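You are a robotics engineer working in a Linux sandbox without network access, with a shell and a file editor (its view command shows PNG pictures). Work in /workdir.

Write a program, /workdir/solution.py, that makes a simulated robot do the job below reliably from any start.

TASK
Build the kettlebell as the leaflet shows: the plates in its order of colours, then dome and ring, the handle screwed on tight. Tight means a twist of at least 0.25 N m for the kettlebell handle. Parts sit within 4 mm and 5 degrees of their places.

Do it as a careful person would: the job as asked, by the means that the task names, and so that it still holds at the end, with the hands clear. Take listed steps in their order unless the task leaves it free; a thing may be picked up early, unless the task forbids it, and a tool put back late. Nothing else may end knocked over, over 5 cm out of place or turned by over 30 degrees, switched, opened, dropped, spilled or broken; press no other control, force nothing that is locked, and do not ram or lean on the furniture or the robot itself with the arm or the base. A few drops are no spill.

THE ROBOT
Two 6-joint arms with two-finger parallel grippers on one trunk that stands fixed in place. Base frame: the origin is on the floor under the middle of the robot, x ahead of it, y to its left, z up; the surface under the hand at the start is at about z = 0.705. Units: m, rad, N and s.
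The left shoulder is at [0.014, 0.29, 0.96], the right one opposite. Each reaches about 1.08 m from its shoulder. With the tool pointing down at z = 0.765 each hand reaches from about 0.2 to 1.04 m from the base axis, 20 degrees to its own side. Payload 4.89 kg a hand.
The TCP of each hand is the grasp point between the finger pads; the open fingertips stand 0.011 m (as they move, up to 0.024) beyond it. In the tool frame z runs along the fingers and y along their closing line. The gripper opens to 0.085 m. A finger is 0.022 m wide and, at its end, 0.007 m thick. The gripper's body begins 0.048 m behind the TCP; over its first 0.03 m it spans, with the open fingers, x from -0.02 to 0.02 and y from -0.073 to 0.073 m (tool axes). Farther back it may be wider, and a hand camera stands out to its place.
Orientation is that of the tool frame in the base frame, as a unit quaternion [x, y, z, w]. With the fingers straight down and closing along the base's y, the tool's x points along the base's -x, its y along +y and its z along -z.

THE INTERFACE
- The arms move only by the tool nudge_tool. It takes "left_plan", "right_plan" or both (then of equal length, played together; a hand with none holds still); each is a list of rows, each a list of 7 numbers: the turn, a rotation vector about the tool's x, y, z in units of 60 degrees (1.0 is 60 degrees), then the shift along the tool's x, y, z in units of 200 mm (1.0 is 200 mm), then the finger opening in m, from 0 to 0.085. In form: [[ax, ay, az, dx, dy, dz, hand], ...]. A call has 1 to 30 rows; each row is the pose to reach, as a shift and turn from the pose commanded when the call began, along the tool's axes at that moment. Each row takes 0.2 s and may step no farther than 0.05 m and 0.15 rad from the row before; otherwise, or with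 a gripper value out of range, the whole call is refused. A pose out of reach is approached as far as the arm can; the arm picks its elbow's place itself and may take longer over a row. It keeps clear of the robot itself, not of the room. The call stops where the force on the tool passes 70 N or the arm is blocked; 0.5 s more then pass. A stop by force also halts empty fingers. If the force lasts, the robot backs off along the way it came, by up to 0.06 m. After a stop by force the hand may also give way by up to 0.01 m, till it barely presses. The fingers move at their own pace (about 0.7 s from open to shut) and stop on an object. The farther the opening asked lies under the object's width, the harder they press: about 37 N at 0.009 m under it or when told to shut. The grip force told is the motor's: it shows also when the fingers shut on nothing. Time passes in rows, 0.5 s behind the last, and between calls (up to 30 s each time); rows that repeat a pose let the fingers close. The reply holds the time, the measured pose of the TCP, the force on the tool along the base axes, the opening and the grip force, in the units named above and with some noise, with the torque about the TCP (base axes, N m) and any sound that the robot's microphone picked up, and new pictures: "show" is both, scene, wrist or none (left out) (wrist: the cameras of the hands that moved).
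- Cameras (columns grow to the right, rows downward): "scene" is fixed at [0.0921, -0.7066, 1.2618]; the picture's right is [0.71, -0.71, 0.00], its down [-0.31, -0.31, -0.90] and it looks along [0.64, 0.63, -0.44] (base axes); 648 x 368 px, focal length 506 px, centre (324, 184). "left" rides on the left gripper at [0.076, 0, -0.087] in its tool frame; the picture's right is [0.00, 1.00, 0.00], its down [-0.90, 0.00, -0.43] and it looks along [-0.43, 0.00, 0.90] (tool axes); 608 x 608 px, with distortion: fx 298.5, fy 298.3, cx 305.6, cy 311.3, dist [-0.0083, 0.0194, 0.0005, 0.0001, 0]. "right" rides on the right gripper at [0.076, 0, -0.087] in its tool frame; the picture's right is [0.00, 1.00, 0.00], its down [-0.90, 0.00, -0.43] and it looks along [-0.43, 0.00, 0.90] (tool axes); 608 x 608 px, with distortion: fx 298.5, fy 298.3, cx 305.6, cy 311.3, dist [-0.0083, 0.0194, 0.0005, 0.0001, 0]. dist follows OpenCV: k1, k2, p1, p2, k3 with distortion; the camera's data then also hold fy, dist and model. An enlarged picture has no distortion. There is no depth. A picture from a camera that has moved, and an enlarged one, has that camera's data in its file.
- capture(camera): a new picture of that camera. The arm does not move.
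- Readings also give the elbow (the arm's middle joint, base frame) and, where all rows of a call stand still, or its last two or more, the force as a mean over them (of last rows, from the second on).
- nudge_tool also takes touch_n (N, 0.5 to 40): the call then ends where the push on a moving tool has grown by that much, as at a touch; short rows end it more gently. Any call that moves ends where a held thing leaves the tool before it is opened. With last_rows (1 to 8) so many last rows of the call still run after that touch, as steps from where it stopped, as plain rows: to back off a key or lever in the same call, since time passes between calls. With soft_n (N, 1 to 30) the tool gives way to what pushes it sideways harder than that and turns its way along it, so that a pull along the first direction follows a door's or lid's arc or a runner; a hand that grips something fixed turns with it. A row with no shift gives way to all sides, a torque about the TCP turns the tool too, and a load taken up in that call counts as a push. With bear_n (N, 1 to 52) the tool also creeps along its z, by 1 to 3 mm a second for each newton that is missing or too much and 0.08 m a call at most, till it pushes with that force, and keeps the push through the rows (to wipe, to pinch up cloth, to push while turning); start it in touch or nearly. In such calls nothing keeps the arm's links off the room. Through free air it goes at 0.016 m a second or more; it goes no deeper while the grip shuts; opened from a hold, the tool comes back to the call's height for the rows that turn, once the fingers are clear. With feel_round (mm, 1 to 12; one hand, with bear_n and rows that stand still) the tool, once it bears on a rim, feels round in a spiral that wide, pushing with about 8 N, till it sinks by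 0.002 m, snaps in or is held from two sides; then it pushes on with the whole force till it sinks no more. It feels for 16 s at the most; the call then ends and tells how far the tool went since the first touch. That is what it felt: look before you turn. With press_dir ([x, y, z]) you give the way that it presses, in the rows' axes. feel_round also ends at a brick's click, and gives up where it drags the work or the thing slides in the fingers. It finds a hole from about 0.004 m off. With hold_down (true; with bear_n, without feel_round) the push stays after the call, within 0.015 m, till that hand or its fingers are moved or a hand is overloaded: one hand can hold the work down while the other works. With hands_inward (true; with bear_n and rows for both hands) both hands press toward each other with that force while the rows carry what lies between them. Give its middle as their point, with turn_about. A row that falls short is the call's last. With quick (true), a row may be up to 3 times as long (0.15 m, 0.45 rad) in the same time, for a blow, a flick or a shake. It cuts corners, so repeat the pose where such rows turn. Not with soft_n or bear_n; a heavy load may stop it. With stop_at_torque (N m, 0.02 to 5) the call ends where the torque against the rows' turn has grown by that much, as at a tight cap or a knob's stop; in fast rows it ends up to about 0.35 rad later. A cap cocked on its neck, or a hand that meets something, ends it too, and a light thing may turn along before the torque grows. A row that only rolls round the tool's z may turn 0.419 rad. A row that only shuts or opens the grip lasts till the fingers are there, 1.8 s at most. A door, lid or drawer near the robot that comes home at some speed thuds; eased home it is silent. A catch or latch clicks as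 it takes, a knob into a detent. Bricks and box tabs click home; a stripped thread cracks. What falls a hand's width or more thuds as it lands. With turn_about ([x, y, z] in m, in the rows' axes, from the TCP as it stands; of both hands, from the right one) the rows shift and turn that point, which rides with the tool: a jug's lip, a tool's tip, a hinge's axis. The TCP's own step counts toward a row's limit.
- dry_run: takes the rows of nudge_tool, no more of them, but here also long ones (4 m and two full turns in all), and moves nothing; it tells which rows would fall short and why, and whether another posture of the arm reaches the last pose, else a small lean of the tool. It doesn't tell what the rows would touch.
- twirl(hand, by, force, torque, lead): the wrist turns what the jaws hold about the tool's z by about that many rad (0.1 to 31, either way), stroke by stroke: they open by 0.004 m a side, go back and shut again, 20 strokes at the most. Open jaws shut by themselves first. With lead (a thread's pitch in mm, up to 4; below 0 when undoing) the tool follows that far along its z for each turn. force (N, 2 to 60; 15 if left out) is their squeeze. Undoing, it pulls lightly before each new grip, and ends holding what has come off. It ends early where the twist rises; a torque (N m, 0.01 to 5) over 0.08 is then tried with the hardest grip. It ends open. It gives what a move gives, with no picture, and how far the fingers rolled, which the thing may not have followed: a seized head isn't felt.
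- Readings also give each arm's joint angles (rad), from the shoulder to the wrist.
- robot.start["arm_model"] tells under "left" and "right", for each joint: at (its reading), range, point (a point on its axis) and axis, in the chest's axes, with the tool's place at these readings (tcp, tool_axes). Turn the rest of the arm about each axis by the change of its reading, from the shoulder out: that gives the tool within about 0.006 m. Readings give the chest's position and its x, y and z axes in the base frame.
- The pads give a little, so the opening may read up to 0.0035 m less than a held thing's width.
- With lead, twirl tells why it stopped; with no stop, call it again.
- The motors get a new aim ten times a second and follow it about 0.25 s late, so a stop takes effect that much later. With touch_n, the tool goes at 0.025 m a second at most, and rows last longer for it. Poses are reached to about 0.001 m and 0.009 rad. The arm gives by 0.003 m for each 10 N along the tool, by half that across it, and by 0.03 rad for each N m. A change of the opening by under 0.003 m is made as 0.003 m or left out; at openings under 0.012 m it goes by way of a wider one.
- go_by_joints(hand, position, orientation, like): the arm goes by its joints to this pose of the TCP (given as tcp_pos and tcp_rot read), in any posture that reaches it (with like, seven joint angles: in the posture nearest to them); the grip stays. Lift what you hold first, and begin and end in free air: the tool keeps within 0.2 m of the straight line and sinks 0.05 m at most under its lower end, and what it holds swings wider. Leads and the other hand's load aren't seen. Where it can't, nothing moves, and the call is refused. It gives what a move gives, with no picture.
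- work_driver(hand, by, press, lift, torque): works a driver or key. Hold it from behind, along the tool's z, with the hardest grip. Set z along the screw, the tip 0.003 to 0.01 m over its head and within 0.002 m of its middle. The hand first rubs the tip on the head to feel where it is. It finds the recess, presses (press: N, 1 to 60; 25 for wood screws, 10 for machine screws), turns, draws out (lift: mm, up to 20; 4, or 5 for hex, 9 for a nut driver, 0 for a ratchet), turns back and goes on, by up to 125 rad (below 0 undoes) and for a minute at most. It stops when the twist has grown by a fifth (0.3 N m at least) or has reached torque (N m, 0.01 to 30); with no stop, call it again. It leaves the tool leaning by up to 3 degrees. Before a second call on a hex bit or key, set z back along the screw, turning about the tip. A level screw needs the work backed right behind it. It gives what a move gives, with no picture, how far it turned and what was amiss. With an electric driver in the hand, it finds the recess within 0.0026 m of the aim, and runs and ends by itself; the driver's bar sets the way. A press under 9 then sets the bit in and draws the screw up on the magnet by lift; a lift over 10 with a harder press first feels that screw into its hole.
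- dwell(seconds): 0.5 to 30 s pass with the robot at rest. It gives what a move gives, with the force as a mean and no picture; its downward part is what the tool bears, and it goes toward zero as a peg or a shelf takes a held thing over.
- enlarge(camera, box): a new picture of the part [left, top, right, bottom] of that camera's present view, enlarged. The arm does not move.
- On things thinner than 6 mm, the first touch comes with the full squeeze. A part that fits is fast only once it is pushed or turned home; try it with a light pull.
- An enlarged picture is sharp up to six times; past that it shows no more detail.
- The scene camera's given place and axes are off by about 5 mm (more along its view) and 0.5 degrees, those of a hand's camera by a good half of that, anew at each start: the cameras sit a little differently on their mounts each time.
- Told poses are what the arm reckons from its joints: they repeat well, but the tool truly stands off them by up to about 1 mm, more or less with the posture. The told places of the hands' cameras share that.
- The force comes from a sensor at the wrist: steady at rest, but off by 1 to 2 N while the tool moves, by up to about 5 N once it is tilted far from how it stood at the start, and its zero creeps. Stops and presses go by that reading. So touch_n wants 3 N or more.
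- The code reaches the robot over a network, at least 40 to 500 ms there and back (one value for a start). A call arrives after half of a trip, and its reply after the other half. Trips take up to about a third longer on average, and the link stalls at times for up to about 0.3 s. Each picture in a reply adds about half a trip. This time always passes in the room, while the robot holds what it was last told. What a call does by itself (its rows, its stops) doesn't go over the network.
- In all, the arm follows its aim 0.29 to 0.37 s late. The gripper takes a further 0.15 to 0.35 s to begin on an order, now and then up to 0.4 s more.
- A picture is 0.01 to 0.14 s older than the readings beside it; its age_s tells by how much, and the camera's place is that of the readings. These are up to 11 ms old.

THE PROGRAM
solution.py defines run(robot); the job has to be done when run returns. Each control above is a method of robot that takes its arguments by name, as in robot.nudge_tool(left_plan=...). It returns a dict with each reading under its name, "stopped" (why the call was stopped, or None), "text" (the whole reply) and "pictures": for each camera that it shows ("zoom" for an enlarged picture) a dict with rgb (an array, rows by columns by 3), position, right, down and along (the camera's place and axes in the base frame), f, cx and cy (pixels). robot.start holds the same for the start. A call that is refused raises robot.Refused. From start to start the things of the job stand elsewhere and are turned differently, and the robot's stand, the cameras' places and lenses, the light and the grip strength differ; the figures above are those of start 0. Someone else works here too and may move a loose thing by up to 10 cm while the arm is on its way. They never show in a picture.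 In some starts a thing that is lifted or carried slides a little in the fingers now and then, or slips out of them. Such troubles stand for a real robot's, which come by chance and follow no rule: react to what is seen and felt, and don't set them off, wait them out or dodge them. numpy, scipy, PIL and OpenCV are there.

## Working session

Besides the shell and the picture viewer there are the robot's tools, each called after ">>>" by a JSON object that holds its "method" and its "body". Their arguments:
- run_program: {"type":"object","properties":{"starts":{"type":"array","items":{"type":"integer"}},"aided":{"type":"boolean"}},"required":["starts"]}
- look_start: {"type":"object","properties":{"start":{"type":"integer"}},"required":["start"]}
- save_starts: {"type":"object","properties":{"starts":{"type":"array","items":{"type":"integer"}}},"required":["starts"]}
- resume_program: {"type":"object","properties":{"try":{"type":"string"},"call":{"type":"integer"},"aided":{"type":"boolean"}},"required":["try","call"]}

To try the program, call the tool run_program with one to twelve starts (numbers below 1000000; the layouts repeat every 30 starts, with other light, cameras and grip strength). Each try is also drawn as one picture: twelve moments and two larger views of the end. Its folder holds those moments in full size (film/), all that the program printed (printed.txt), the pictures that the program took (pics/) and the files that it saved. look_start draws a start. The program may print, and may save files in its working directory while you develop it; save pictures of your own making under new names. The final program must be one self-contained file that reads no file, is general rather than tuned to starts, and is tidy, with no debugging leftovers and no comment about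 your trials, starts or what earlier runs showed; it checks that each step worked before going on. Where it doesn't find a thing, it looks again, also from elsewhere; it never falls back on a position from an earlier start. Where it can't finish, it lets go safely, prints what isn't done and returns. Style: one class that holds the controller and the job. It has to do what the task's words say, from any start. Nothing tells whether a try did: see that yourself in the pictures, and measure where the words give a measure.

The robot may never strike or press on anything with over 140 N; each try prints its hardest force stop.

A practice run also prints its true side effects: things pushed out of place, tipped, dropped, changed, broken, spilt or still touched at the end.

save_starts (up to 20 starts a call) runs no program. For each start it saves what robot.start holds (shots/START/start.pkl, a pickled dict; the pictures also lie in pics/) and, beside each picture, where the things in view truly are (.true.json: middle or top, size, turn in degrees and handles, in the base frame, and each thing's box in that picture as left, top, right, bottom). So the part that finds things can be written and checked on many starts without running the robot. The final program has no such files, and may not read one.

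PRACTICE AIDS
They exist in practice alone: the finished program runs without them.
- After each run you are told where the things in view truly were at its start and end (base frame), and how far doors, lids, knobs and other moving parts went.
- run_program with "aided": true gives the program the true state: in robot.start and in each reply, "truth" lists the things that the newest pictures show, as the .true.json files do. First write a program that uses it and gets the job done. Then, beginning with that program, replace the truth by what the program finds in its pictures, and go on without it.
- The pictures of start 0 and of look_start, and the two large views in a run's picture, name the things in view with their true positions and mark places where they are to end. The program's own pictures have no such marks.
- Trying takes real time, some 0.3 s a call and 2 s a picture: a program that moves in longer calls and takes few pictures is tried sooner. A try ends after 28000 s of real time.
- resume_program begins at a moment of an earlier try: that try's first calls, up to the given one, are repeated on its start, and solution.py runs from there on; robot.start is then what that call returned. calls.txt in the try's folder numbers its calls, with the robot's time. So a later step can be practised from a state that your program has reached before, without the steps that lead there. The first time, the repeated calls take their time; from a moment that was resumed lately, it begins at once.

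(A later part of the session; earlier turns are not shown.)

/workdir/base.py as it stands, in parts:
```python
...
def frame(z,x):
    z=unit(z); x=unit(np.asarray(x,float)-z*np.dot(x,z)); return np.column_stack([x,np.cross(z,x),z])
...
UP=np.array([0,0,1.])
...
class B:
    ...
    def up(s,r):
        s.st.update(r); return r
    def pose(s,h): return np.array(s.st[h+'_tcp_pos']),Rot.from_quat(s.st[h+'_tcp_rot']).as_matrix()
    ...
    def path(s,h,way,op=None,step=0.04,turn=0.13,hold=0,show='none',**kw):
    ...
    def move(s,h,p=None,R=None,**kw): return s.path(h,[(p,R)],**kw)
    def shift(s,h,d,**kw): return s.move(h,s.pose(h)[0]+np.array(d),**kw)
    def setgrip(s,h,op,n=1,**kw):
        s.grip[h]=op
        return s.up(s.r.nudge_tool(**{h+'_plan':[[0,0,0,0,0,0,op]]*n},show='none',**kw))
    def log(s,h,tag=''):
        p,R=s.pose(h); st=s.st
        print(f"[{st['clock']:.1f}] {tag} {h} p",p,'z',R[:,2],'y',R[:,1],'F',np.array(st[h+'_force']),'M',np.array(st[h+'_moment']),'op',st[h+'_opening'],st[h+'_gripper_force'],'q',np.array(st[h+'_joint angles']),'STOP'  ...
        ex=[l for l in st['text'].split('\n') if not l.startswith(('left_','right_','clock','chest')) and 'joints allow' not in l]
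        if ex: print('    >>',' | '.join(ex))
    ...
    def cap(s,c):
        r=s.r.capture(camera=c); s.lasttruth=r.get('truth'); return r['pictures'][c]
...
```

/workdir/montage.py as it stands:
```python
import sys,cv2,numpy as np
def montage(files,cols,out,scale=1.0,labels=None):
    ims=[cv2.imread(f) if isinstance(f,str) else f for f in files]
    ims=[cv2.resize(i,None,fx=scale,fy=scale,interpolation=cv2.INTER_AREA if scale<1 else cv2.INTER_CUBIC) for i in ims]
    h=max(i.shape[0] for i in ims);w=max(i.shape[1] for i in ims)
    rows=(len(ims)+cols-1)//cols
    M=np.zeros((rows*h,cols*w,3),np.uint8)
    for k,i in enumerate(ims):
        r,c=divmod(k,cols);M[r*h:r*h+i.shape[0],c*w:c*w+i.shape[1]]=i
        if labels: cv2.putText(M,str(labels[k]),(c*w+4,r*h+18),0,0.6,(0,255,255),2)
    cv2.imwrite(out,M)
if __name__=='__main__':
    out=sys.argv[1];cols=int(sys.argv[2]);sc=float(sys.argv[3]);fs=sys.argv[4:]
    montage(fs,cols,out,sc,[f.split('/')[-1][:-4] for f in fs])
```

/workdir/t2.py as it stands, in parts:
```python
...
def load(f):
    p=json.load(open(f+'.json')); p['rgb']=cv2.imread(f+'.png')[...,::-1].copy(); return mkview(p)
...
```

```bash
cd /workdir && cat > e2.py <<'E'
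def run(robot):
    s=B(robot); h='left'
    def tr():
        s.cap('left'); print('   ',[(t['name'][-4:],t['centre'],t['yaw']) for t in s.lasttruth if t['name'][-4:] in('foot','ndle','dome','ring')])
    def q6(): return s.st['left_joint angles'][-1]
    def roll(a,step=0.2,**kw):
        n=int(np.ceil(abs(a)/step))
        return s.up(s.r.nudge_tool(left_plan=[[0,0,a*k/n/(np.pi/3),0,0,0,s.grip[h]] for k in range(1,n+1)],show='none',**kw))
    s.grip[h]=0.0; s.log(h,'start'); p0=s.pose(h)[0].copy(); z=p0[2]
    def vert():
        R=s.pose(h)[1]; return frame(-UP,R[:,0])
    for k in range(14):
        r=roll(min(q6()+2.7,5.5),step=0.2,bear_n=6,stop_at_torque=0.3); s.log(h,'turn'); tr()
        if r['stopped']: break
        z-=0.000875
        s.setgrip(h,0.06,3); s.log(h,'open')
        R=vert(); Q=R@Rot.from_rotvec([0,0,-np.pi/2]).as_matrix(); Q2=R@Rot.from_rotvec([0,0,-np.pi]).as_matrix()
        s.path(h,[([*p0[:2],z+0.05],R),(None,Q),(None,Q2),([*p0[:2],z+0.03],Q2)],turn=0.14)
        s.move(h,[*p0[:2],z],Q2,step=0.01,touch_n=15)
        s.setgrip(h,0.0); s.log(h,'regrip')
    for k in range(12):
        r=s.up(s.r.dwell(seconds=0.6)); s.log(h,'dwell')
        if abs(s.st['left_moment'][2])>0.6: break
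        roll(0.03,step=0.015)
    tr(); s.setgrip(h,0.06,3); s.log(h,'open'); s.shift(h,[0,0,0.05]); tr()
E
cat base.py e2.py > solution.py
```

```text
(no output)
```

>>> {"method": "resume_program", "body": {"try": "008_start3", "call": 150, "aided": true}}

```text
start 3: the program ran to its end; ended at 422 s after 69 calls; force stops 0; side effects: none; picture: runs/011_start3/film.png
truly, at the start (base frame, m): kettlebell foot middle [0.758, 0.094, 0.802], turned -94.0 degrees; weight plate middle [0.752, -0.058, 0.778], turned -90.0 degrees; weight plate middle [0.752, -0.097, 0.764], turned -90.0 degrees; weight plate middle [0.752, -0.136, 0.781], turned -90.0 degrees; weight plate middle [0.752, -0.175, 0.772], turned -90.0 degrees; weight plate middle [0.752, -0.214, 0.764], turned -90.0 degrees; weight plate middle [0.752, -0.253, 0.778], turned -90.0 degrees; weight plate middle [0.752, -0.292, 0.772], turned -90.0 degrees; kettlebell dome middle [0.711, 0.497, 0.724], turned -72.0 degrees; lock ring middle [0.727, 0.35, 0.715], turned -72.0 degrees; kettlebell handle middle [0.808, 0.407, 0.767], turned -72.0 degrees; plate tray middle [0.752, -0.175, 0.725], turned -90.0 degrees; handle tray middle [0.758, 0.433, 0.716], turned -72.0 degrees; coffee mill drawer middle [0.868, -0.52, 0.737], slid to 0.0 (shut 0.0, open 0.075); coffee mill middle [0.89, -0.52, 0.788], turned -90.0 degrees
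truly, at the end (base frame, m): kettlebell foot middle [0.678, 0.093, 0.802], turned -94.0 degrees; weight plate middle [0.678, 0.093, 0.799], turned -88.0 degrees; weight plate middle [0.678, 0.094, 0.831], turned -88.0 degrees; weight plate middle [0.679, 0.093, 0.783], turned -88.0 degrees; weight plate middle [0.678, 0.093, 0.815], turned -87.0 degrees; weight plate middle [0.678, 0.094, 0.735], turned -86.0 degrees; weight plate middle [0.678, 0.093, 0.767], turned -88.0 degrees; weight plate middle [0.679, 0.093, 0.751], turned -84.0 degrees; kettlebell dome middle [0.678, 0.093, 0.854], turned -73.0 degrees; lock ring middle [0.677, 0.093, 0.875], turned -73.0 degrees; kettlebell handle middle [0.678, 0.093, 0.94], turned -103.0 degrees; plate tray middle [0.752, -0.175, 0.725], turned -90.0 degrees
truly, parts that move: coffee mill drawer slides from 0 (shut) to 75 (open) mm: 0 at the start, 0 to 0 on the way, 0 at the end
ne
    >> stopped in row 11 (left hand): the torque grew by the amount asked; the commanded pose is now the measured one
    [('foot', [0.678, 0.093, 0.802], -94.0), ('dome', [0.678, 0.093, 0.854], -72.0), ('ring', [0.677, 0.093, 0.875], -73.0), ('ndle', [0.678, 0.093, 0.94], -96.0)]
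[402.1] dwell left p [0.6783 0.0937 0.9874] z [-0.0014  0.0015 -1.    ] y [ 0.9963 -0.0862 -0.0015] F [-0.3  0.5  0.2] M [-0.01 -0.02 -0.45] op 0.0235 22.0 q [ 0.293  0.511  0.     1.321  1.831  1.573 -1.363]  
[404.4] dwell left p [0.6783 0.0937 0.9874] z [-0.0013  0.0015 -1.    ] y [ 0.9954 -0.0961 -0.0015] F [ 0.  -0.1  0.3] M [-0.01  0.01  0.23] op 0.0235 22.1 q [ 0.293  0.511  0.     1.321  1.831  1.573 -1.374]  
[406.7] dwell left p [0.6783 0.0937 0.9874] z [-0.0013  0.0015 -1.    ] y [ 0.9933 -0.1158 -0.0015] F [-0.2  0.2  0.4] M [-0.02 -0.04  0.5 ] op 0.0241 22.0 q [ 0.293  0.511  0.     1.321  1.831  1.573 -1.395]  
[409.0] dwell left p [0.6783 0.0937 0.9874] z [-0.0013  0.0015 -1.    ] y [ 0.9896 -0.1439 -0.0015] F [0.3 0.1 0.5] M [-0.04  0.03  0.53] op 0.0241 21.8 q [ 0.293  0.511  0.     1.321  1.831  1.573 -1.422]  
[411.3] dwell left p [0.6783 0.0938 0.9874] z [-0.0013  0.0015 -1.    ] y [ 0.9849 -0.1733 -0.0015] F [ 0.  -0.6  0.6] M [0.07 0.02 0.54] op 0.0241 21.8 q [ 0.293  0.511  0.     1.321  1.831  1.573 -1.452]  
[413.6] dwell left p [0.6784 0.0938 0.9874] z [-0.0013  0.0015 -1.    ] y [ 0.9801 -0.1984 -0.0015] F [-0.1 -0.1  0.3] M [0.01 0.   0.6 ] op 0.0241 22.6 q [ 0.293  0.511  0.     1.321  1.831  1.573 -1.478]  
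[415.9] dwell left p [0.6784 0.0938 0.9873] z [-0.0012  0.0016 -1.    ] y [ 0.9734 -0.2289 -0.0016] F [-0.2 -0.1  0.3] M [ 0.03 -0.04  0.59] op 0.0241 22.3 q [ 0.293  0.511  0.     1.321  1.831  1.573 -1.508]  
[418.2] dwell left p [0.6784 0.0939 0.9873] z [-0.0012  0.0016 -1.    ] y [ 0.9661 -0.258  -0.0016] F [0.2 0.1 0.2] M [-0.02  0.03  0.65] op 0.0245 21.5 q [ 0.293  0.511  0.     1.321  1.831  1.573 -1.538]  
    [('foot', [0.678, 0.093, 0.802], -94.0), ('dome', [0.678, 0.093, 0.854], -73.0), ('ring', [0.677, 0.093, 0.875], -73.0), ('ndle', [0.678, 0.093, 0.94], -102.0)]
[420.3] open left p [0.6784 0.0938 0.9873] z [-0.0012  0.0016 -1.    ] y [ 0.9608 -0.2773 -0.0016] F [ 0.2 -0.2  0.4] M [ 0.02  0.05 -0.02] op 0.0595 0.1 q [ 0.293  0.511  0.     1.321  1.831  1.573 -1.56 ]  
    [('foot', [0.678, 0.093, 0.802], -94.0), ('dome', [0.678, 0.093, 0.854], -73.0), ('ring', [0.677, 0.093, 0.875], -73.0), ('ndle', [0.678, 0.093, 0.94], -103.0)]
```

```bash
cd /workdir && cut -c1-260 runs/011_start3/printed.txt | grep -v "open left" | head -50
```

```text
[271.8] start left p [0.6784 0.0934 0.9949] z [-0.0009  0.0056 -1.    ] y [0.952  0.306  0.0009] F [-0.8  0.2 -5. ] M [ 0.08 -0.11 -0.02] op 0.0235 21.8 q [ 0.295  0.508  0.     1.306  1.81   1.576 -0.965] STOP stopped in row 9 (left hand): the force on the to
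    >> stopped in row 9 (left hand): the force on the tool changed by as much as was asked; the commanded pose now lies on the row's line, as far along as the tool got
[274.2] turn left p [0.6788 0.0931 0.9944] z [ 0.0017  0.0041 -1.    ] y [ 0.1476 -0.989  -0.0038] F [0.3 0.  0. ] M [-0.04  0.01  0.03] op 0.0235 21.8 q [ 0.295  0.508  0.     1.307  1.815  1.574 -2.698]  
    [('foot', [0.678, 0.093, 0.802], -94.0), ('dome', [0.678, 0.093, 0.854], -72.0), ('ring', [0.677, 0.093, 0.875], -72.0), ('ndle', [0.678, 0.093, 0.946], -172.0)]
[286.6] regrip left p [0.6788 0.0934 0.994 ] z [-0.0021  0.0018 -1.    ] y [-0.1496  0.9887  0.0021] F [ 0.3 -2.8  0.1] M [ 0.06 -0.02  0.02] op 0.0235 21.3 q [0.293 0.508 0.    1.307 1.813 1.573 0.443]  
[290.5] turn left p [0.6779 0.0932 0.9932] z [ 0.0018  0.0021 -1.    ] y [ 0.1496 -0.9887 -0.0018] F [-2.  -3.2  6.6] M [0.07 0.02 0.03] op 0.0235 22.0 q [ 0.295  0.506  0.     1.314  1.822  1.573 -2.697]  
    [('foot', [0.678, 0.093, 0.802], -94.0), ('dome', [0.678, 0.093, 0.854], -72.0), ('ring', [0.677, 0.093, 0.875], -72.0), ('ndle', [0.678, 0.093, 0.945], 9.0)]
[302.5] regrip left p [0.6787 0.0933 0.9925] z [-0.002  -0.0001 -1.    ] y [-0.1476  0.989   0.0001] F [-0.3 -1.6  0.9] M [-0.01 -0.09 -0.01] op 0.0235 21.5 q [0.293 0.51  0.    1.311 1.819 1.571 0.44 ]  
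[306.4] turn left p [0.6778 0.0932 0.9915] z [ 0.002   0.0002 -1.    ] y [ 0.1555 -0.9878  0.0002] F [-1.6 -2.6  4.4] M [0.07 0.09 0.04] op 0.0235 22.0 q [ 0.293  0.506  0.     1.318  1.826  1.571 -2.69 ]  
    [('foot', [0.678, 0.093, 0.802], -94.0), ('dome', [0.678, 0.093, 0.854], -72.0), ('ring', [0.677, 0.093, 0.875], -72.0), ('ndle', [0.678, 0.093, 0.944], -171.0)]
[318.6] regrip left p [0.6786 0.0933 0.9923] z [-0.0002  0.002  -1.    ] y [-0.1575  0.9875  0.002 ] F [ 1.5 -3.5  0.4] M [ 0.07  0.04 -0.03] op 0.0235 21.6 q [0.293 0.508 0.    1.312 1.819 1.573 0.452]  
[322.5] turn left p [0.6783 0.0932 0.9914] z [ 0.0001 -0.002  -1.    ] y [ 0.1457 -0.9893  0.002 ] F [-2.  -1.8  6.4] M [0.04 0.07 0.01] op 0.0235 21.9 q [ 0.293  0.508  0.     1.316  1.826  1.569 -2.702]  
    [('foot', [0.678, 0.093, 0.802], -94.0), ('dome', [0.678, 0.093, 0.854], -72.0), ('ring', [0.677, 0.093, 0.875], -73.0), ('ndle', [0.678, 0.093, 0.944], 9.0)]
[334.5] regrip left p [0.6792 0.0934 0.9909] z [ 0.0004 -0.006  -1.    ] y [-0.1417  0.9899 -0.006 ] F [-0.4 -0.2  0.1] M [-0.01 -0.03 -0.01] op 0.0235 22.0 q [0.291 0.508 0.    1.316 1.826 1.566 0.433]  
[338.4] turn left p [0.6779 0.0932 0.9901] z [-0.0017 -0.0041 -1.    ] y [ 0.1555 -0.9878  0.0038] F [-2.6 -1.5  4.8] M [0.05 0.02 0.02] op 0.0235 21.9 q [ 0.291  0.508  0.     1.319  1.827  1.567 -2.693]  
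    [('foot', [0.678, 0.093, 0.802], -94.0), ('dome', [0.678, 0.093, 0.854], -72.0), ('ring', [0.677, 0.093, 0.875], -73.0), ('ndle', [0.678, 0.093, 0.943], -171.0)]
[350.6] regrip left p [0.6788 0.0937 0.9902] z [ 0.0003 -0.004  -1.    ] y [-0.1555  0.9878 -0.004 ] F [-0.1 -0.7  0.5] M [ 0.03  0.   -0.01] op 0.0235 20.8 q [0.291 0.508 0.    1.318 1.829 1.567 0.449]  
[354.5] turn left p [0.678  0.0933 0.9892] z [-0.0015 -0.0061 -1.    ] y [ 0.1516 -0.9884  0.0058] F [-2.6 -1.9  6.3] M [0.03 0.03 0.03] op 0.0235 22.4 q [ 0.291  0.508  0.     1.321  1.831  1.566 -2.698]  
    [('foot', [0.678, 0.093, 0.802], -94.0), ('dome', [0.678, 0.093, 0.854], -72.0), ('ring', [0.677, 0.093, 0.875], -73.0), ('ndle', [0.678, 0.093, 0.942], 9.0)]
[366.3] regrip left p [0.6787 0.0934 0.9888] z [ 0.  0. -1.] y [-0.1476  0.989   0.    ] F [ 0.2 -1.6  0.5] M [ 0.05 -0.03 -0.02] op 0.0235 22.2 q [0.293 0.511 0.    1.318 1.829 1.571 0.442]  
[370.2] turn left p [0.678  0.0931 0.988 ] z [ 0.  0. -1.] y [ 0.1516 -0.9884  0.    ] F [-2.9 -1.7  6.2] M [0.06 0.04 0.03] op 0.0235 21.8 q [ 0.293  0.51   0.     1.321  1.833  1.571 -2.697]  
    [('foot', [0.678, 0.093, 0.802], -94.0), ('dome', [0.678, 0.093, 0.854], -72.0), ('ring', [0.677, 0.093, 0.875], -73.0), ('ndle', [0.678, 0.093, 0.941], -171.0)]
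[382.3] regrip left p [0.6787 0.0933 0.9888] z [ 0.  0. -1.] y [-0.1496  0.9887  0.    ] F [0.  0.4 0.8] M [-0.02 -0.06  0.01] op 0.0235 22.0 q [0.293 0.511 0.    1.318 1.829 1.571 0.443]  
[386.2] turn left p [0.6782 0.0931 0.9878] z [ 0.  0. -1.] y [ 0.1457 -0.9893  0.    ] F [-1.6  0.5  4.6] M [ 0.05 -0.03  0.03] op 0.0235 22.3 q [ 0.293  0.51   0.     1.323  1.833  1.571 -2.702]  
    [('foot', [0.678, 0.093, 0.802], -94.0), ('dome', [0.678, 0.093, 0.854], -72.0), ('ring', [0.677, 0.093, 0.875], -73.0), ('ndle', [0.678, 0.093, 0.94], 9.0)]
[397.9] regrip left p [0.678  0.0933 0.9879] z [-0.0019 -0.0021 -1.    ] y [-0.1437  0.9896 -0.0019] F [-0.1 -1.6  0.4] M [-0.02  0.08  0.02] op 0.0235 21.9 q [0.293 0.51  0.    1.323 1.833 1.567 0.438]  
[400.7] turn left p [0.6783 0.0937 0.9874] z [-0.0013  0.0015 -1.    ] y [ 0.9959 -0.0905 -0.0015] F [-0.6  0.2  0.9] M [-0.01 -0.06 -0.55] op 0.0235 22.0 q [ 0.293  0.511  0.     1.321  1.831  1.573 -1.368] STOP stopped in row 11 (left hand): the torque grew 
    >> stopped in row 11 (left hand): the torque grew by the amount asked; the commanded pose is now the measured one
    [('foot', [0.678, 0.093, 0.802], -94.0), ('dome', [0.678, 0.093, 0.854], -72.0), ('ring', [0.677, 0.093, 0.875], -73.0), ('ndle', [0.678, 0.093, 0.94], -96.0)]
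[402.1] dwell left p [0.6783 0.0937 0.9874] z [-0.0014  0.0015 -1.    ] y [ 0.9963 -0.0862 -0.0015] F [-0.3  0.5  0.2] M [-0.01 -0.02 -0.45] op 0.0235 22.0 q [ 0.293  0.511  0.     1.321  1.831  1.573 -1.363]  
[404.4] dwell left p [0.6783 0.0937 0.9874] z [-0.0013  0.0015 -1.    ] y [ 0.9954 -0.0961 -0.0015] F [ 0.  -0.1  0.3] M [-0.01  0.01  0.23] op 0.0235 22.1 q [ 0.293  0.511  0.     1.321  1.831  1.573 -1.374]  
[406.7] dwell left p [0.6783 0.0937 0.9874] z [-0.0013  0.0015 -1.    ] y [ 0.9933 -0.1158 -0.0015] F [-0.2  0.2  0.4] M [-0.02 -0.04  0.5 ] op 0.0241 22.0 q [ 0.293  0.511  0.     1.321  1.831  1.573 -1.395]  
[409.0] dwell left p [0.6783 0.0937 0.9874] z [-0.0013  0.0015 -1.    ] y [ 0.9896 -0.1439 -0.0015] F [0.3 0.1 0.5] M [-0.04  0.03  0.53] op 0.0241 21.8 q [ 0.293  0.511  0.     1.321  1.831  1.573 -1.422]  
[411.3] dwell left p [0.6783 0.0938 0.9874] z [-0.0013  0.0015 -1.    ] y [ 0.9849 -0.1733 -0.0015] F [ 0.  -0.6  0.6] M [0.07 0.02 0.54] op 0.0241 21.8 q [ 0.293  0.511  0.     1.321  1.831  1.573 -1.452]  
[413.6] dwell left p [0.6784 0.0938 0.9874] z [-0.0013  0.0015 -1.    ] y [ 0.9801 -0.1984 -0.0015] F [-0.1 -0.1  0.3] M [0.01 0.   0.6 ] op 0.0241 22.6 q [ 0.293  0.511  0.     1.321  1.831  1.573 -1.478]  
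[415.9] dwell left p [0.6784 0.0938 0.9873] z [-0.0012  0.0016 -1.    ] y [ 0.9734 -0.2289 -0.0016] F [-0.2 -0.1  0.3] M [ 0.03 -0.04  0.59] op 0.0241 22.3 q [ 0.293  0.511  0.     1.321  1.831  1.573 -1.508]  
[418.2] dwell left p [0.6784 0.0939 0.9873] z [-0.0012  0.0016 -1.    ] y [ 0.9661 -0.258  -0.0016] F [0.2 0.1 0.2] M [-0.02  0.03  0.65] op 0.0245 21.5 q [ 0.293  0.511  0.     1.321  1.831  1.573 -1.538]  
    [('foot', [0.678, 0.093, 0.802], -94.0), ('dome', [0.678, 0.093, 0.854], -73.0), ('ring', [0.677, 0.093, 0.875], -73.0), ('ndle', [0.678, 0.093, 0.94], -102.0)]
    [('foot', [0.678, 0.093, 0.802], -94.0), ('dome', [0.678, 0.093, 0.854], -73.0), ('ring', [0.677, 0.093, 0.875], -73.0), ('ndle', [0.678, 0.093, 0.94], -103.0)]
```

```bash
cd /workdir && ls runs/004_start23/pics | grep png; sed -n '/^def run/,$p' runs/007_start3/solution.py; ls runs/007_start3/pics | grep png | head -30
```

```text
000_left.png
000_right.png
000_scene.png
001_zoom.png
002_zoom.png
003_zoom.png
004_zoom.png
def run(robot):
    s=B(robot)
    foot=np.array(s.T('foot')[0]['centre']); pl=s.T('weight plate'); 
    R=frame([1,0,0],[0,0,1]); H=frame([1,0,0],[0,1,0])
    s.move('left',[0.6,0.25,1.05],down(0))
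    s.move('right',[0.5,-0.42,1.05])
    r=s.joints('right',[0.55,-0.2,0.98],R,[0,0,0,2.0,0.4,-1.57,0.0])
    s.path('right',[([foot[0]-0.1,foot[1],0.95],R),([foot[0]-0.1,foot[1],0.8],R),([foot[0]-0.003,foot[1],0.8],R)],op=0.05,hold=2); s.log('right')
    s.setgrip('right',0); s.log('right')
    s.shift('right',[0,0,0.008],hold=3); s.log('right','foot up')
    s.shift('right',[-0.08,0,0.0],step=0.02); s.shift('right',[0,0,-0.008]); s.setgrip('right',0.05); s.log('right')
    foot[0]-=0.08
    s.path('right',[([foot[0]-0.1,foot[1],0.8],R),([foot[0]-0.1,foot[1],0.95],R)])
    s.move('left',[foot[0],foot[1]+0.076,1.03],down(np.pi/2)); s.log('left')
    pic=s.cap('left'); print([t for t in s.lasttruth if 'foot' in t['name']]); s.zoom(pic,'left',[foot[0],foot[1],0.9],50)
    foot=np.array([t for t in s.lasttruth if 'foot' in t['name']][0]['centre'])
    for k,i in enumerate([4,6,5,2,0,3,1]):
        c=np.array(pl[i]['centre']); d=0.055
        s.path('right',[([c[0]-0.13,c[1],0.95],R),([c[0]-0.13,c[1],c[2]+0.002],R),([c[0]-0.1,c[1],c[2]+0.002],R)],op=0.025)
        s.move('right',[c[0]-d,c[1],c[2]+0.002],R,touch_n=6)
        s.setgrip('right',0.0); s.log('right','shut')
        s.shift('right',[0,0,0.05],step=0.015)
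        s.path('right',[([c[0]-d,c[1],0.95],R),([foot[0]-d,foot[1],0.95],H),([foot[0]-d,foot[1],0.918],H)],hold=3); s.log('right','over')
        pic=s.cap('left'); t=[t for t in s.lasttruth if 'plate' in t['name'] and t['centre'][2]>0.89][0]; print(t)
        e=foot-t['centre']; e[2]=0
        s.shift('right',e)
        s.shift('right',[0,0,-0.04],step=0.005,touch_n=5); s.log('right','threaded')
        top=0.725+0.016*k
        z=max(0.781,top+0.008+0.024)
        p=s.pose('right')[0]
        s.move('right',[p[0],p[1],z],H,step=0.005,touch_n=5); s.log('right','down')
        if k==0: s.cap('right')
        s.setgrip('right',0.024); s.log('right','open')
        s.cap('right'); print([t for t in s.lasttruth if 'plate' in t['name'] and abs(t['centre'][1]-foot[1])<0.02][-1:])
        s.shift('right',[-0.07,0,0],step=0.01); s.log('right','out')
        s.cap('right'); print([(t['centre'],t['tilt']) for t in s.lasttruth if abs(t['centre'][1]-foot[1])<0.02])
        s.shift('right',[0,0,0.95-z])
000_left.png
000_right.png
000_scene.png
016_left.png
017_zoom.png
025_left.png
030_right.png
032_right.png
034_right.png
044_left.png
050_right.png
052_right.png
062_left.png
068_right.png
070_right.png
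080_left.png
086_right.png
088_right.png
097_left.png
103_right.png
105_right.png
113_left.png
119_right.png
121_right.png
129_left.png
135_right.png
137_right.png
```

```bash
cd /workdir && python3 montage.py tmp/a.png 2 1.0 runs/004_start23/pics/00[1-4]_zoom.png && python3 montage.py tmp/b.png 4 0.65 runs/007_start3/pics/{016_left,017_zoom,025_left,030_right,034_right,044_left,062_left,080_left,097_left,129_left,135_right,137_right}.png
```

```text
(no output)
```

View /workdir/tmp/a.png

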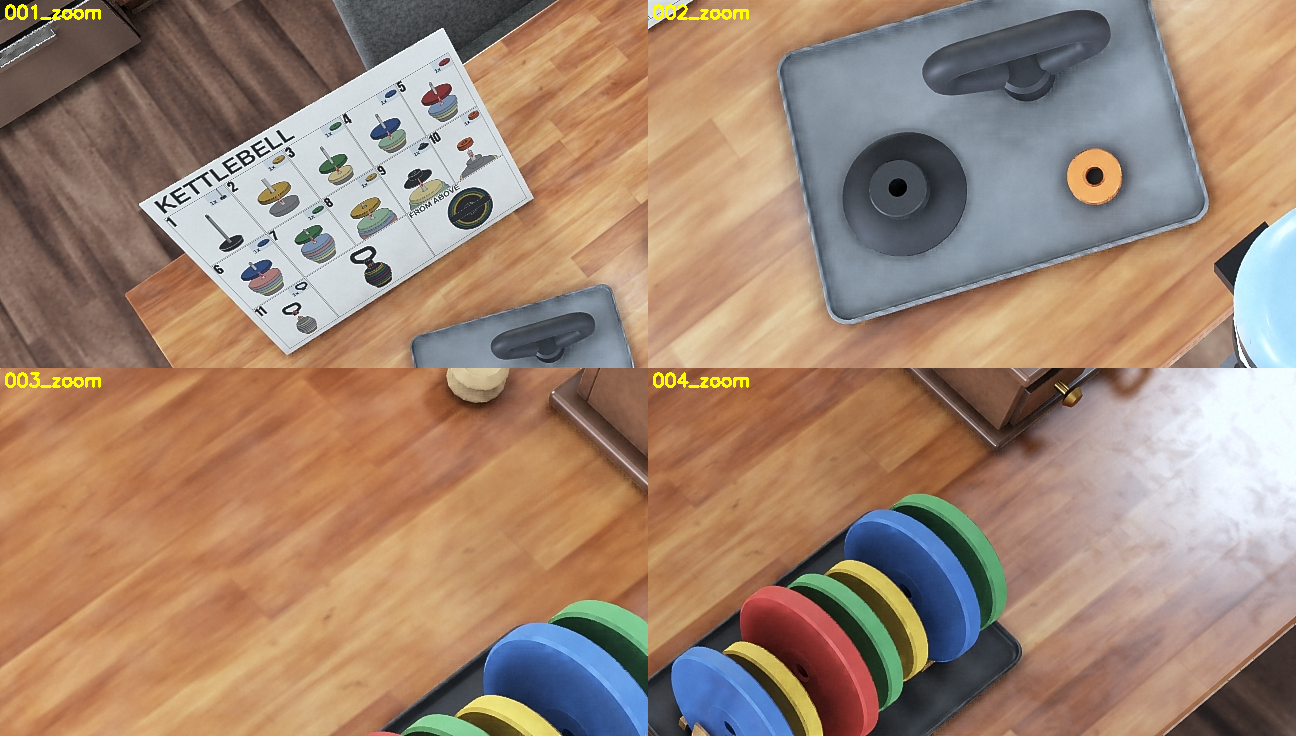

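View /workdir/tmp/b.png

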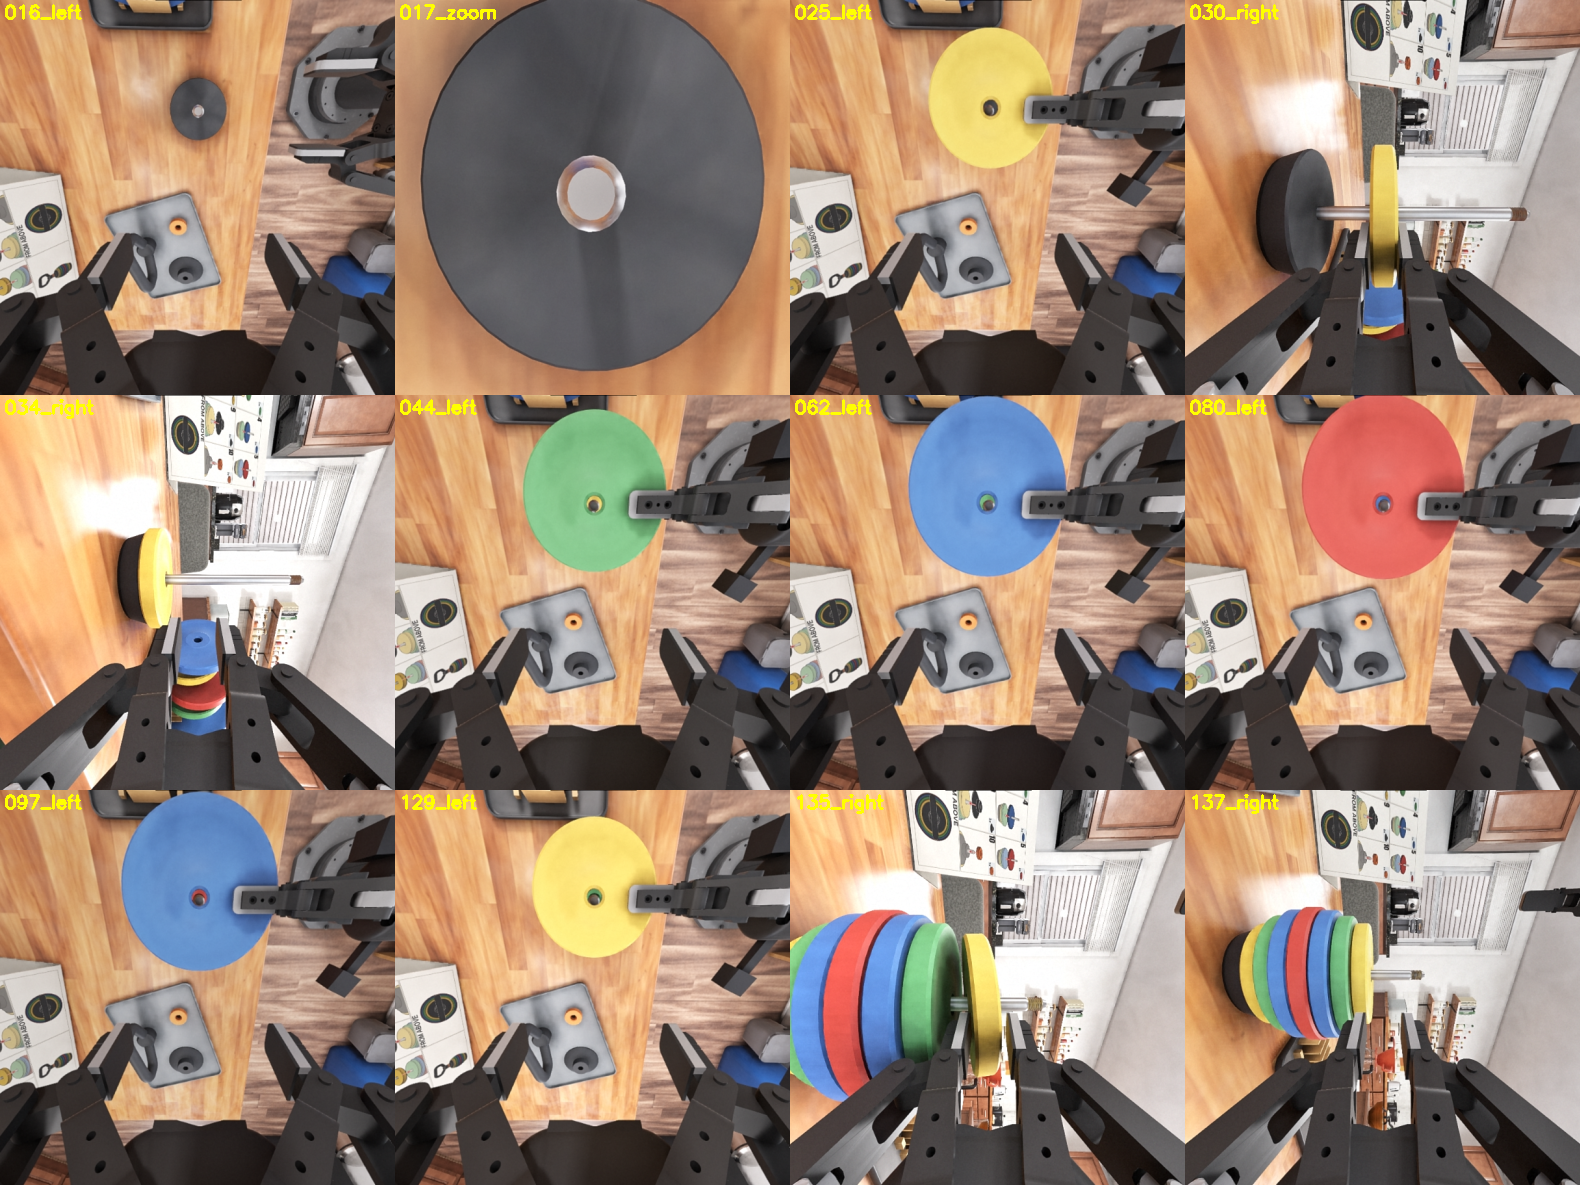

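```bash
cd /workdir && cat > t4.py <<'E'
import json,glob,numpy as np
for s in range(30):
    T={}
    for f in glob.glob(f'shots/{s}/pics/*.true.json')+glob.glob(f'shots/{s}/*.true.json'):
        j=json.load(open(f)); j=j if isinstance(j,list) else j.get('things',j)
        for t in j: T[t['name']]=t
    g=lambda n:(np.array(T[n]['centre'][:2]),T[n].get('yaw')) if n in T else (np.full(2,np.nan),np.nan)
    f=g('kettlebell foot')[0]; r,ry=g('plate tray'); h,hy=g('handle tray'); l,ly=g('kettlebell leaflet')
    print(s,'foot',f,'dL %.3f dR %.3f'%(np.hypot(*(f-[.06,.42])),np.hypot(*(f-[.06,-.42]))),'rack',r,ry,'f-r',(f-r).round(2),'tray',h,hy,'leaf',l,ly,'hd %.3f'%np.hypot(*(g('kettlebell handle')[0]-[.06,.42])))
E
python3 t4.py; python3 - <<'E'
import json,glob
print(glob.glob('/workdir/shots/0/*'),glob.glob('/workdir/shots/0/pics/*'))
E
```

```text
0 foot [ 0.759 -0.113] dL 0.879 dR 0.763 rack [ 0.752 -0.375] -90.0 f-r [0.01 0.26] tray [0.758 0.215] -78.0 leaf [nan nan] nan hd 0.781
1 foot [0.791 0.108] dL 0.795 dR 0.902 rack [nan nan] nan f-r [nan nan] tray [0.775 0.391] -99.0 leaf [nan nan] nan hd 0.752
2 foot [0.685 0.124] dL 0.692 dR 0.829 rack [ 0.702 -0.175] -90.0 f-r [-0.02  0.3 ] tray [0.73  0.417] -90.0 leaf [1.039 0.422] -82.0 hd 0.711
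3 foot [0.758 0.094] dL 0.770 dR 0.867 rack [ 0.752 -0.175] -90.0 f-r [0.01 0.27] tray [0.758 0.433] -72.0 leaf [nan nan] nan hd 0.748
4 foot [ 0.728 -0.025] dL 0.803 dR 0.776 rack [ 0.756 -0.324] -89.0 f-r [-0.03  0.3 ] tray [0.771 0.251] -93.0 leaf [nan nan] nan hd 0.778
5 foot [ 0.854 -0.032] dL 0.914 dR 0.884 rack [ 0.815 -0.324] -86.0 f-r [0.04 0.29] tray [nan nan] nan leaf [nan nan] nan hd 0.856
6 foot [0.718 0.089] dL 0.737 dR 0.832 rack [ 0.673 -0.175] -82.0 f-r [0.04 0.26] tray [0.731 0.41 ] -103.0 leaf [nan nan] nan hd 0.703
7 foot [0.873 0.011] dL 0.910 dR 0.920 rack [ 0.845 -0.274] -86.0 f-r [0.03 0.29] tray [nan nan] nan leaf [nan nan] nan hd 0.848
8 foot [0.765 0.09 ] dL 0.778 dR 0.870 rack [ 0.724 -0.175] -96.0 f-r [0.04 0.26] tray [0.779 0.357] -115.0 leaf [nan nan] nan hd 0.747
9 foot [0.794 0.017] dL 0.837 dR 0.854 rack [ 0.802 -0.275] -90.0 f-r [-0.01  0.29] tray [0.812 0.326] -100.0 leaf [nan nan] nan hd 0.797
10 foot [ 0.701 -0.098] dL 0.824 dR 0.717 rack [ 0.679 -0.375] -86.0 f-r [0.02 0.28] tray [0.721 0.177] -96.0 leaf [nan nan] nan hd 0.753
11 foot [0.736 0.063] dL 0.764 dR 0.831 rack [ 0.762 -0.225] -92.0 f-r [-0.03  0.29] tray [0.77 0.31] -101.0 leaf [nan nan] nan hd 0.757
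12 foot [0.691 0.079] dL 0.717 dR 0.804 rack [ 0.696 -0.225] -91.0 f-r [-0.01  0.3 ] tray [0.715 0.321] -86.0 leaf [nan nan] nan hd 0.711
13 foot [ 0.683 -0.002] dL 0.752 dR 0.750 rack [ 0.694 -0.276] -84.0 f-r [-0.01  0.27] tray [0.668 0.282] -83.0 leaf [1.049 0.329] -84.0 hd 0.675
14 foot [ 0.712 -0.055] dL 0.807 dR 0.747 rack [ 0.702 -0.325] -90.0 f-r [0.01 0.27] tray [0.723 0.217] -99.0 leaf [nan nan] nan hd 0.739
15 foot [ 0.748 -0.069] dL 0.844 dR 0.772 rack [ 0.752 -0.325] -90.0 f-r [-0.    0.26] tray [0.726 0.237] -86.0 leaf [nan nan] nan hd 0.741
16 foot [0.849 0.002] dL 0.893 dR 0.895 rack [ 0.852 -0.275] -90.0 f-r [-0.    0.28] tray [nan nan] nan leaf [nan nan] nan hd 0.848
17 foot [0.756 0.042] dL 0.792 dR 0.835 rack [ 0.752 -0.225] -90.0 f-r [0.   0.27] tray [0.773 0.338] -107.0 leaf [1.106 0.36 ] -88.0 hd 0.752
18 foot [0.628 0.068] dL 0.668 dR 0.749 rack [ 0.652 -0.225] -90.0 f-r [-0.02  0.29] tray [0.69  0.335] -109.0 leaf [nan nan] nan hd 0.669
19 foot [ 0.76  -0.098] dL 0.871 dR 0.771 rack [ 0.752 -0.375] -90.0 f-r [0.01 0.28] tray [0.755 0.179] -77.0 leaf [nan nan] nan hd 0.791
20 foot [0.801 0.011] dL 0.846 dR 0.857 rack [nan nan] nan f-r [nan nan] tray [nan nan] nan leaf [nan nan] nan hd 0.818
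21 foot [ 0.803 -0.035] dL 0.871 dR 0.837 rack [ 0.802 -0.325] -90.0 f-r [0.   0.29] tray [0.807 0.274] -77.0 leaf [nan nan] nan hd 0.814
22 foot [0.84  0.084] dL 0.849 dR 0.929 rack [nan nan] nan f-r [nan nan] tray [0.846 0.332] -85.0 leaf [nan nan] nan hd 0.839
23 foot [ 0.83  -0.062] dL 0.908 dR 0.849 rack [nan nan] nan f-r [nan nan] tray [0.805 0.246] -113.0 leaf [nan nan] nan hd 0.799
24 foot [0.745 0.038] dL 0.784 dR 0.824 rack [ 0.752 -0.225] -90.0 f-r [-0.01  0.26] tray [0.77  0.353] -118.0 leaf [nan nan] nan hd 0.737
25 foot [0.856 0.006] dL 0.897 dR 0.903 rack [nan nan] nan f-r [nan nan] tray [nan nan] nan leaf [nan nan] nan hd 0.879
26 foot [ 0.712 -0.034] dL 0.794 dR 0.758 rack [nan nan] nan f-r [nan nan] tray [0.721 0.279] -68.0 leaf [nan nan] nan hd 0.732
27 foot [0.72  0.144] dL 0.715 dR 0.868 rack [ 0.685 -0.173] -76.0 f-r [0.03 0.32] tray [0.726 0.399] -106.0 leaf [nan nan] nan hd 0.697
28 foot [ 0.795 -0.011] dL 0.852 dR 0.841 rack [ 0.802 -0.275] -90.0 f-r [-0.01  0.26] tray [0.823 0.266] -116.0 leaf [nan nan] nan hd 0.809
29 foot [ 0.793 -0.077] dL 0.886 dR 0.809 rack [ 0.802 -0.325] -90.0 f-r [-0.01  0.25] tray [0.824 0.284] -113.0 leaf [nan nan] nan hd 0.807
['/workdir/shots/0/start.pkl', '/workdir/shots/0/pics'] ['/workdir/shots/0/pics/000_scene.png', '/workdir/shots/0/pics/000_left.json', '/workdir/shots/0/pics/000_left.png', '/workdir/shots/0/pics/000_scene.json', '/workdir/shots/0/pics/000_scene.true.json', '/workdir/shots/0/pics/000_right.true.json', '/workdir/shots/0/pics/000_right.png', '/workdir/shots/0/pics/000_left.true.json', '/workdir/shots/0/pics/000_right.json']
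```

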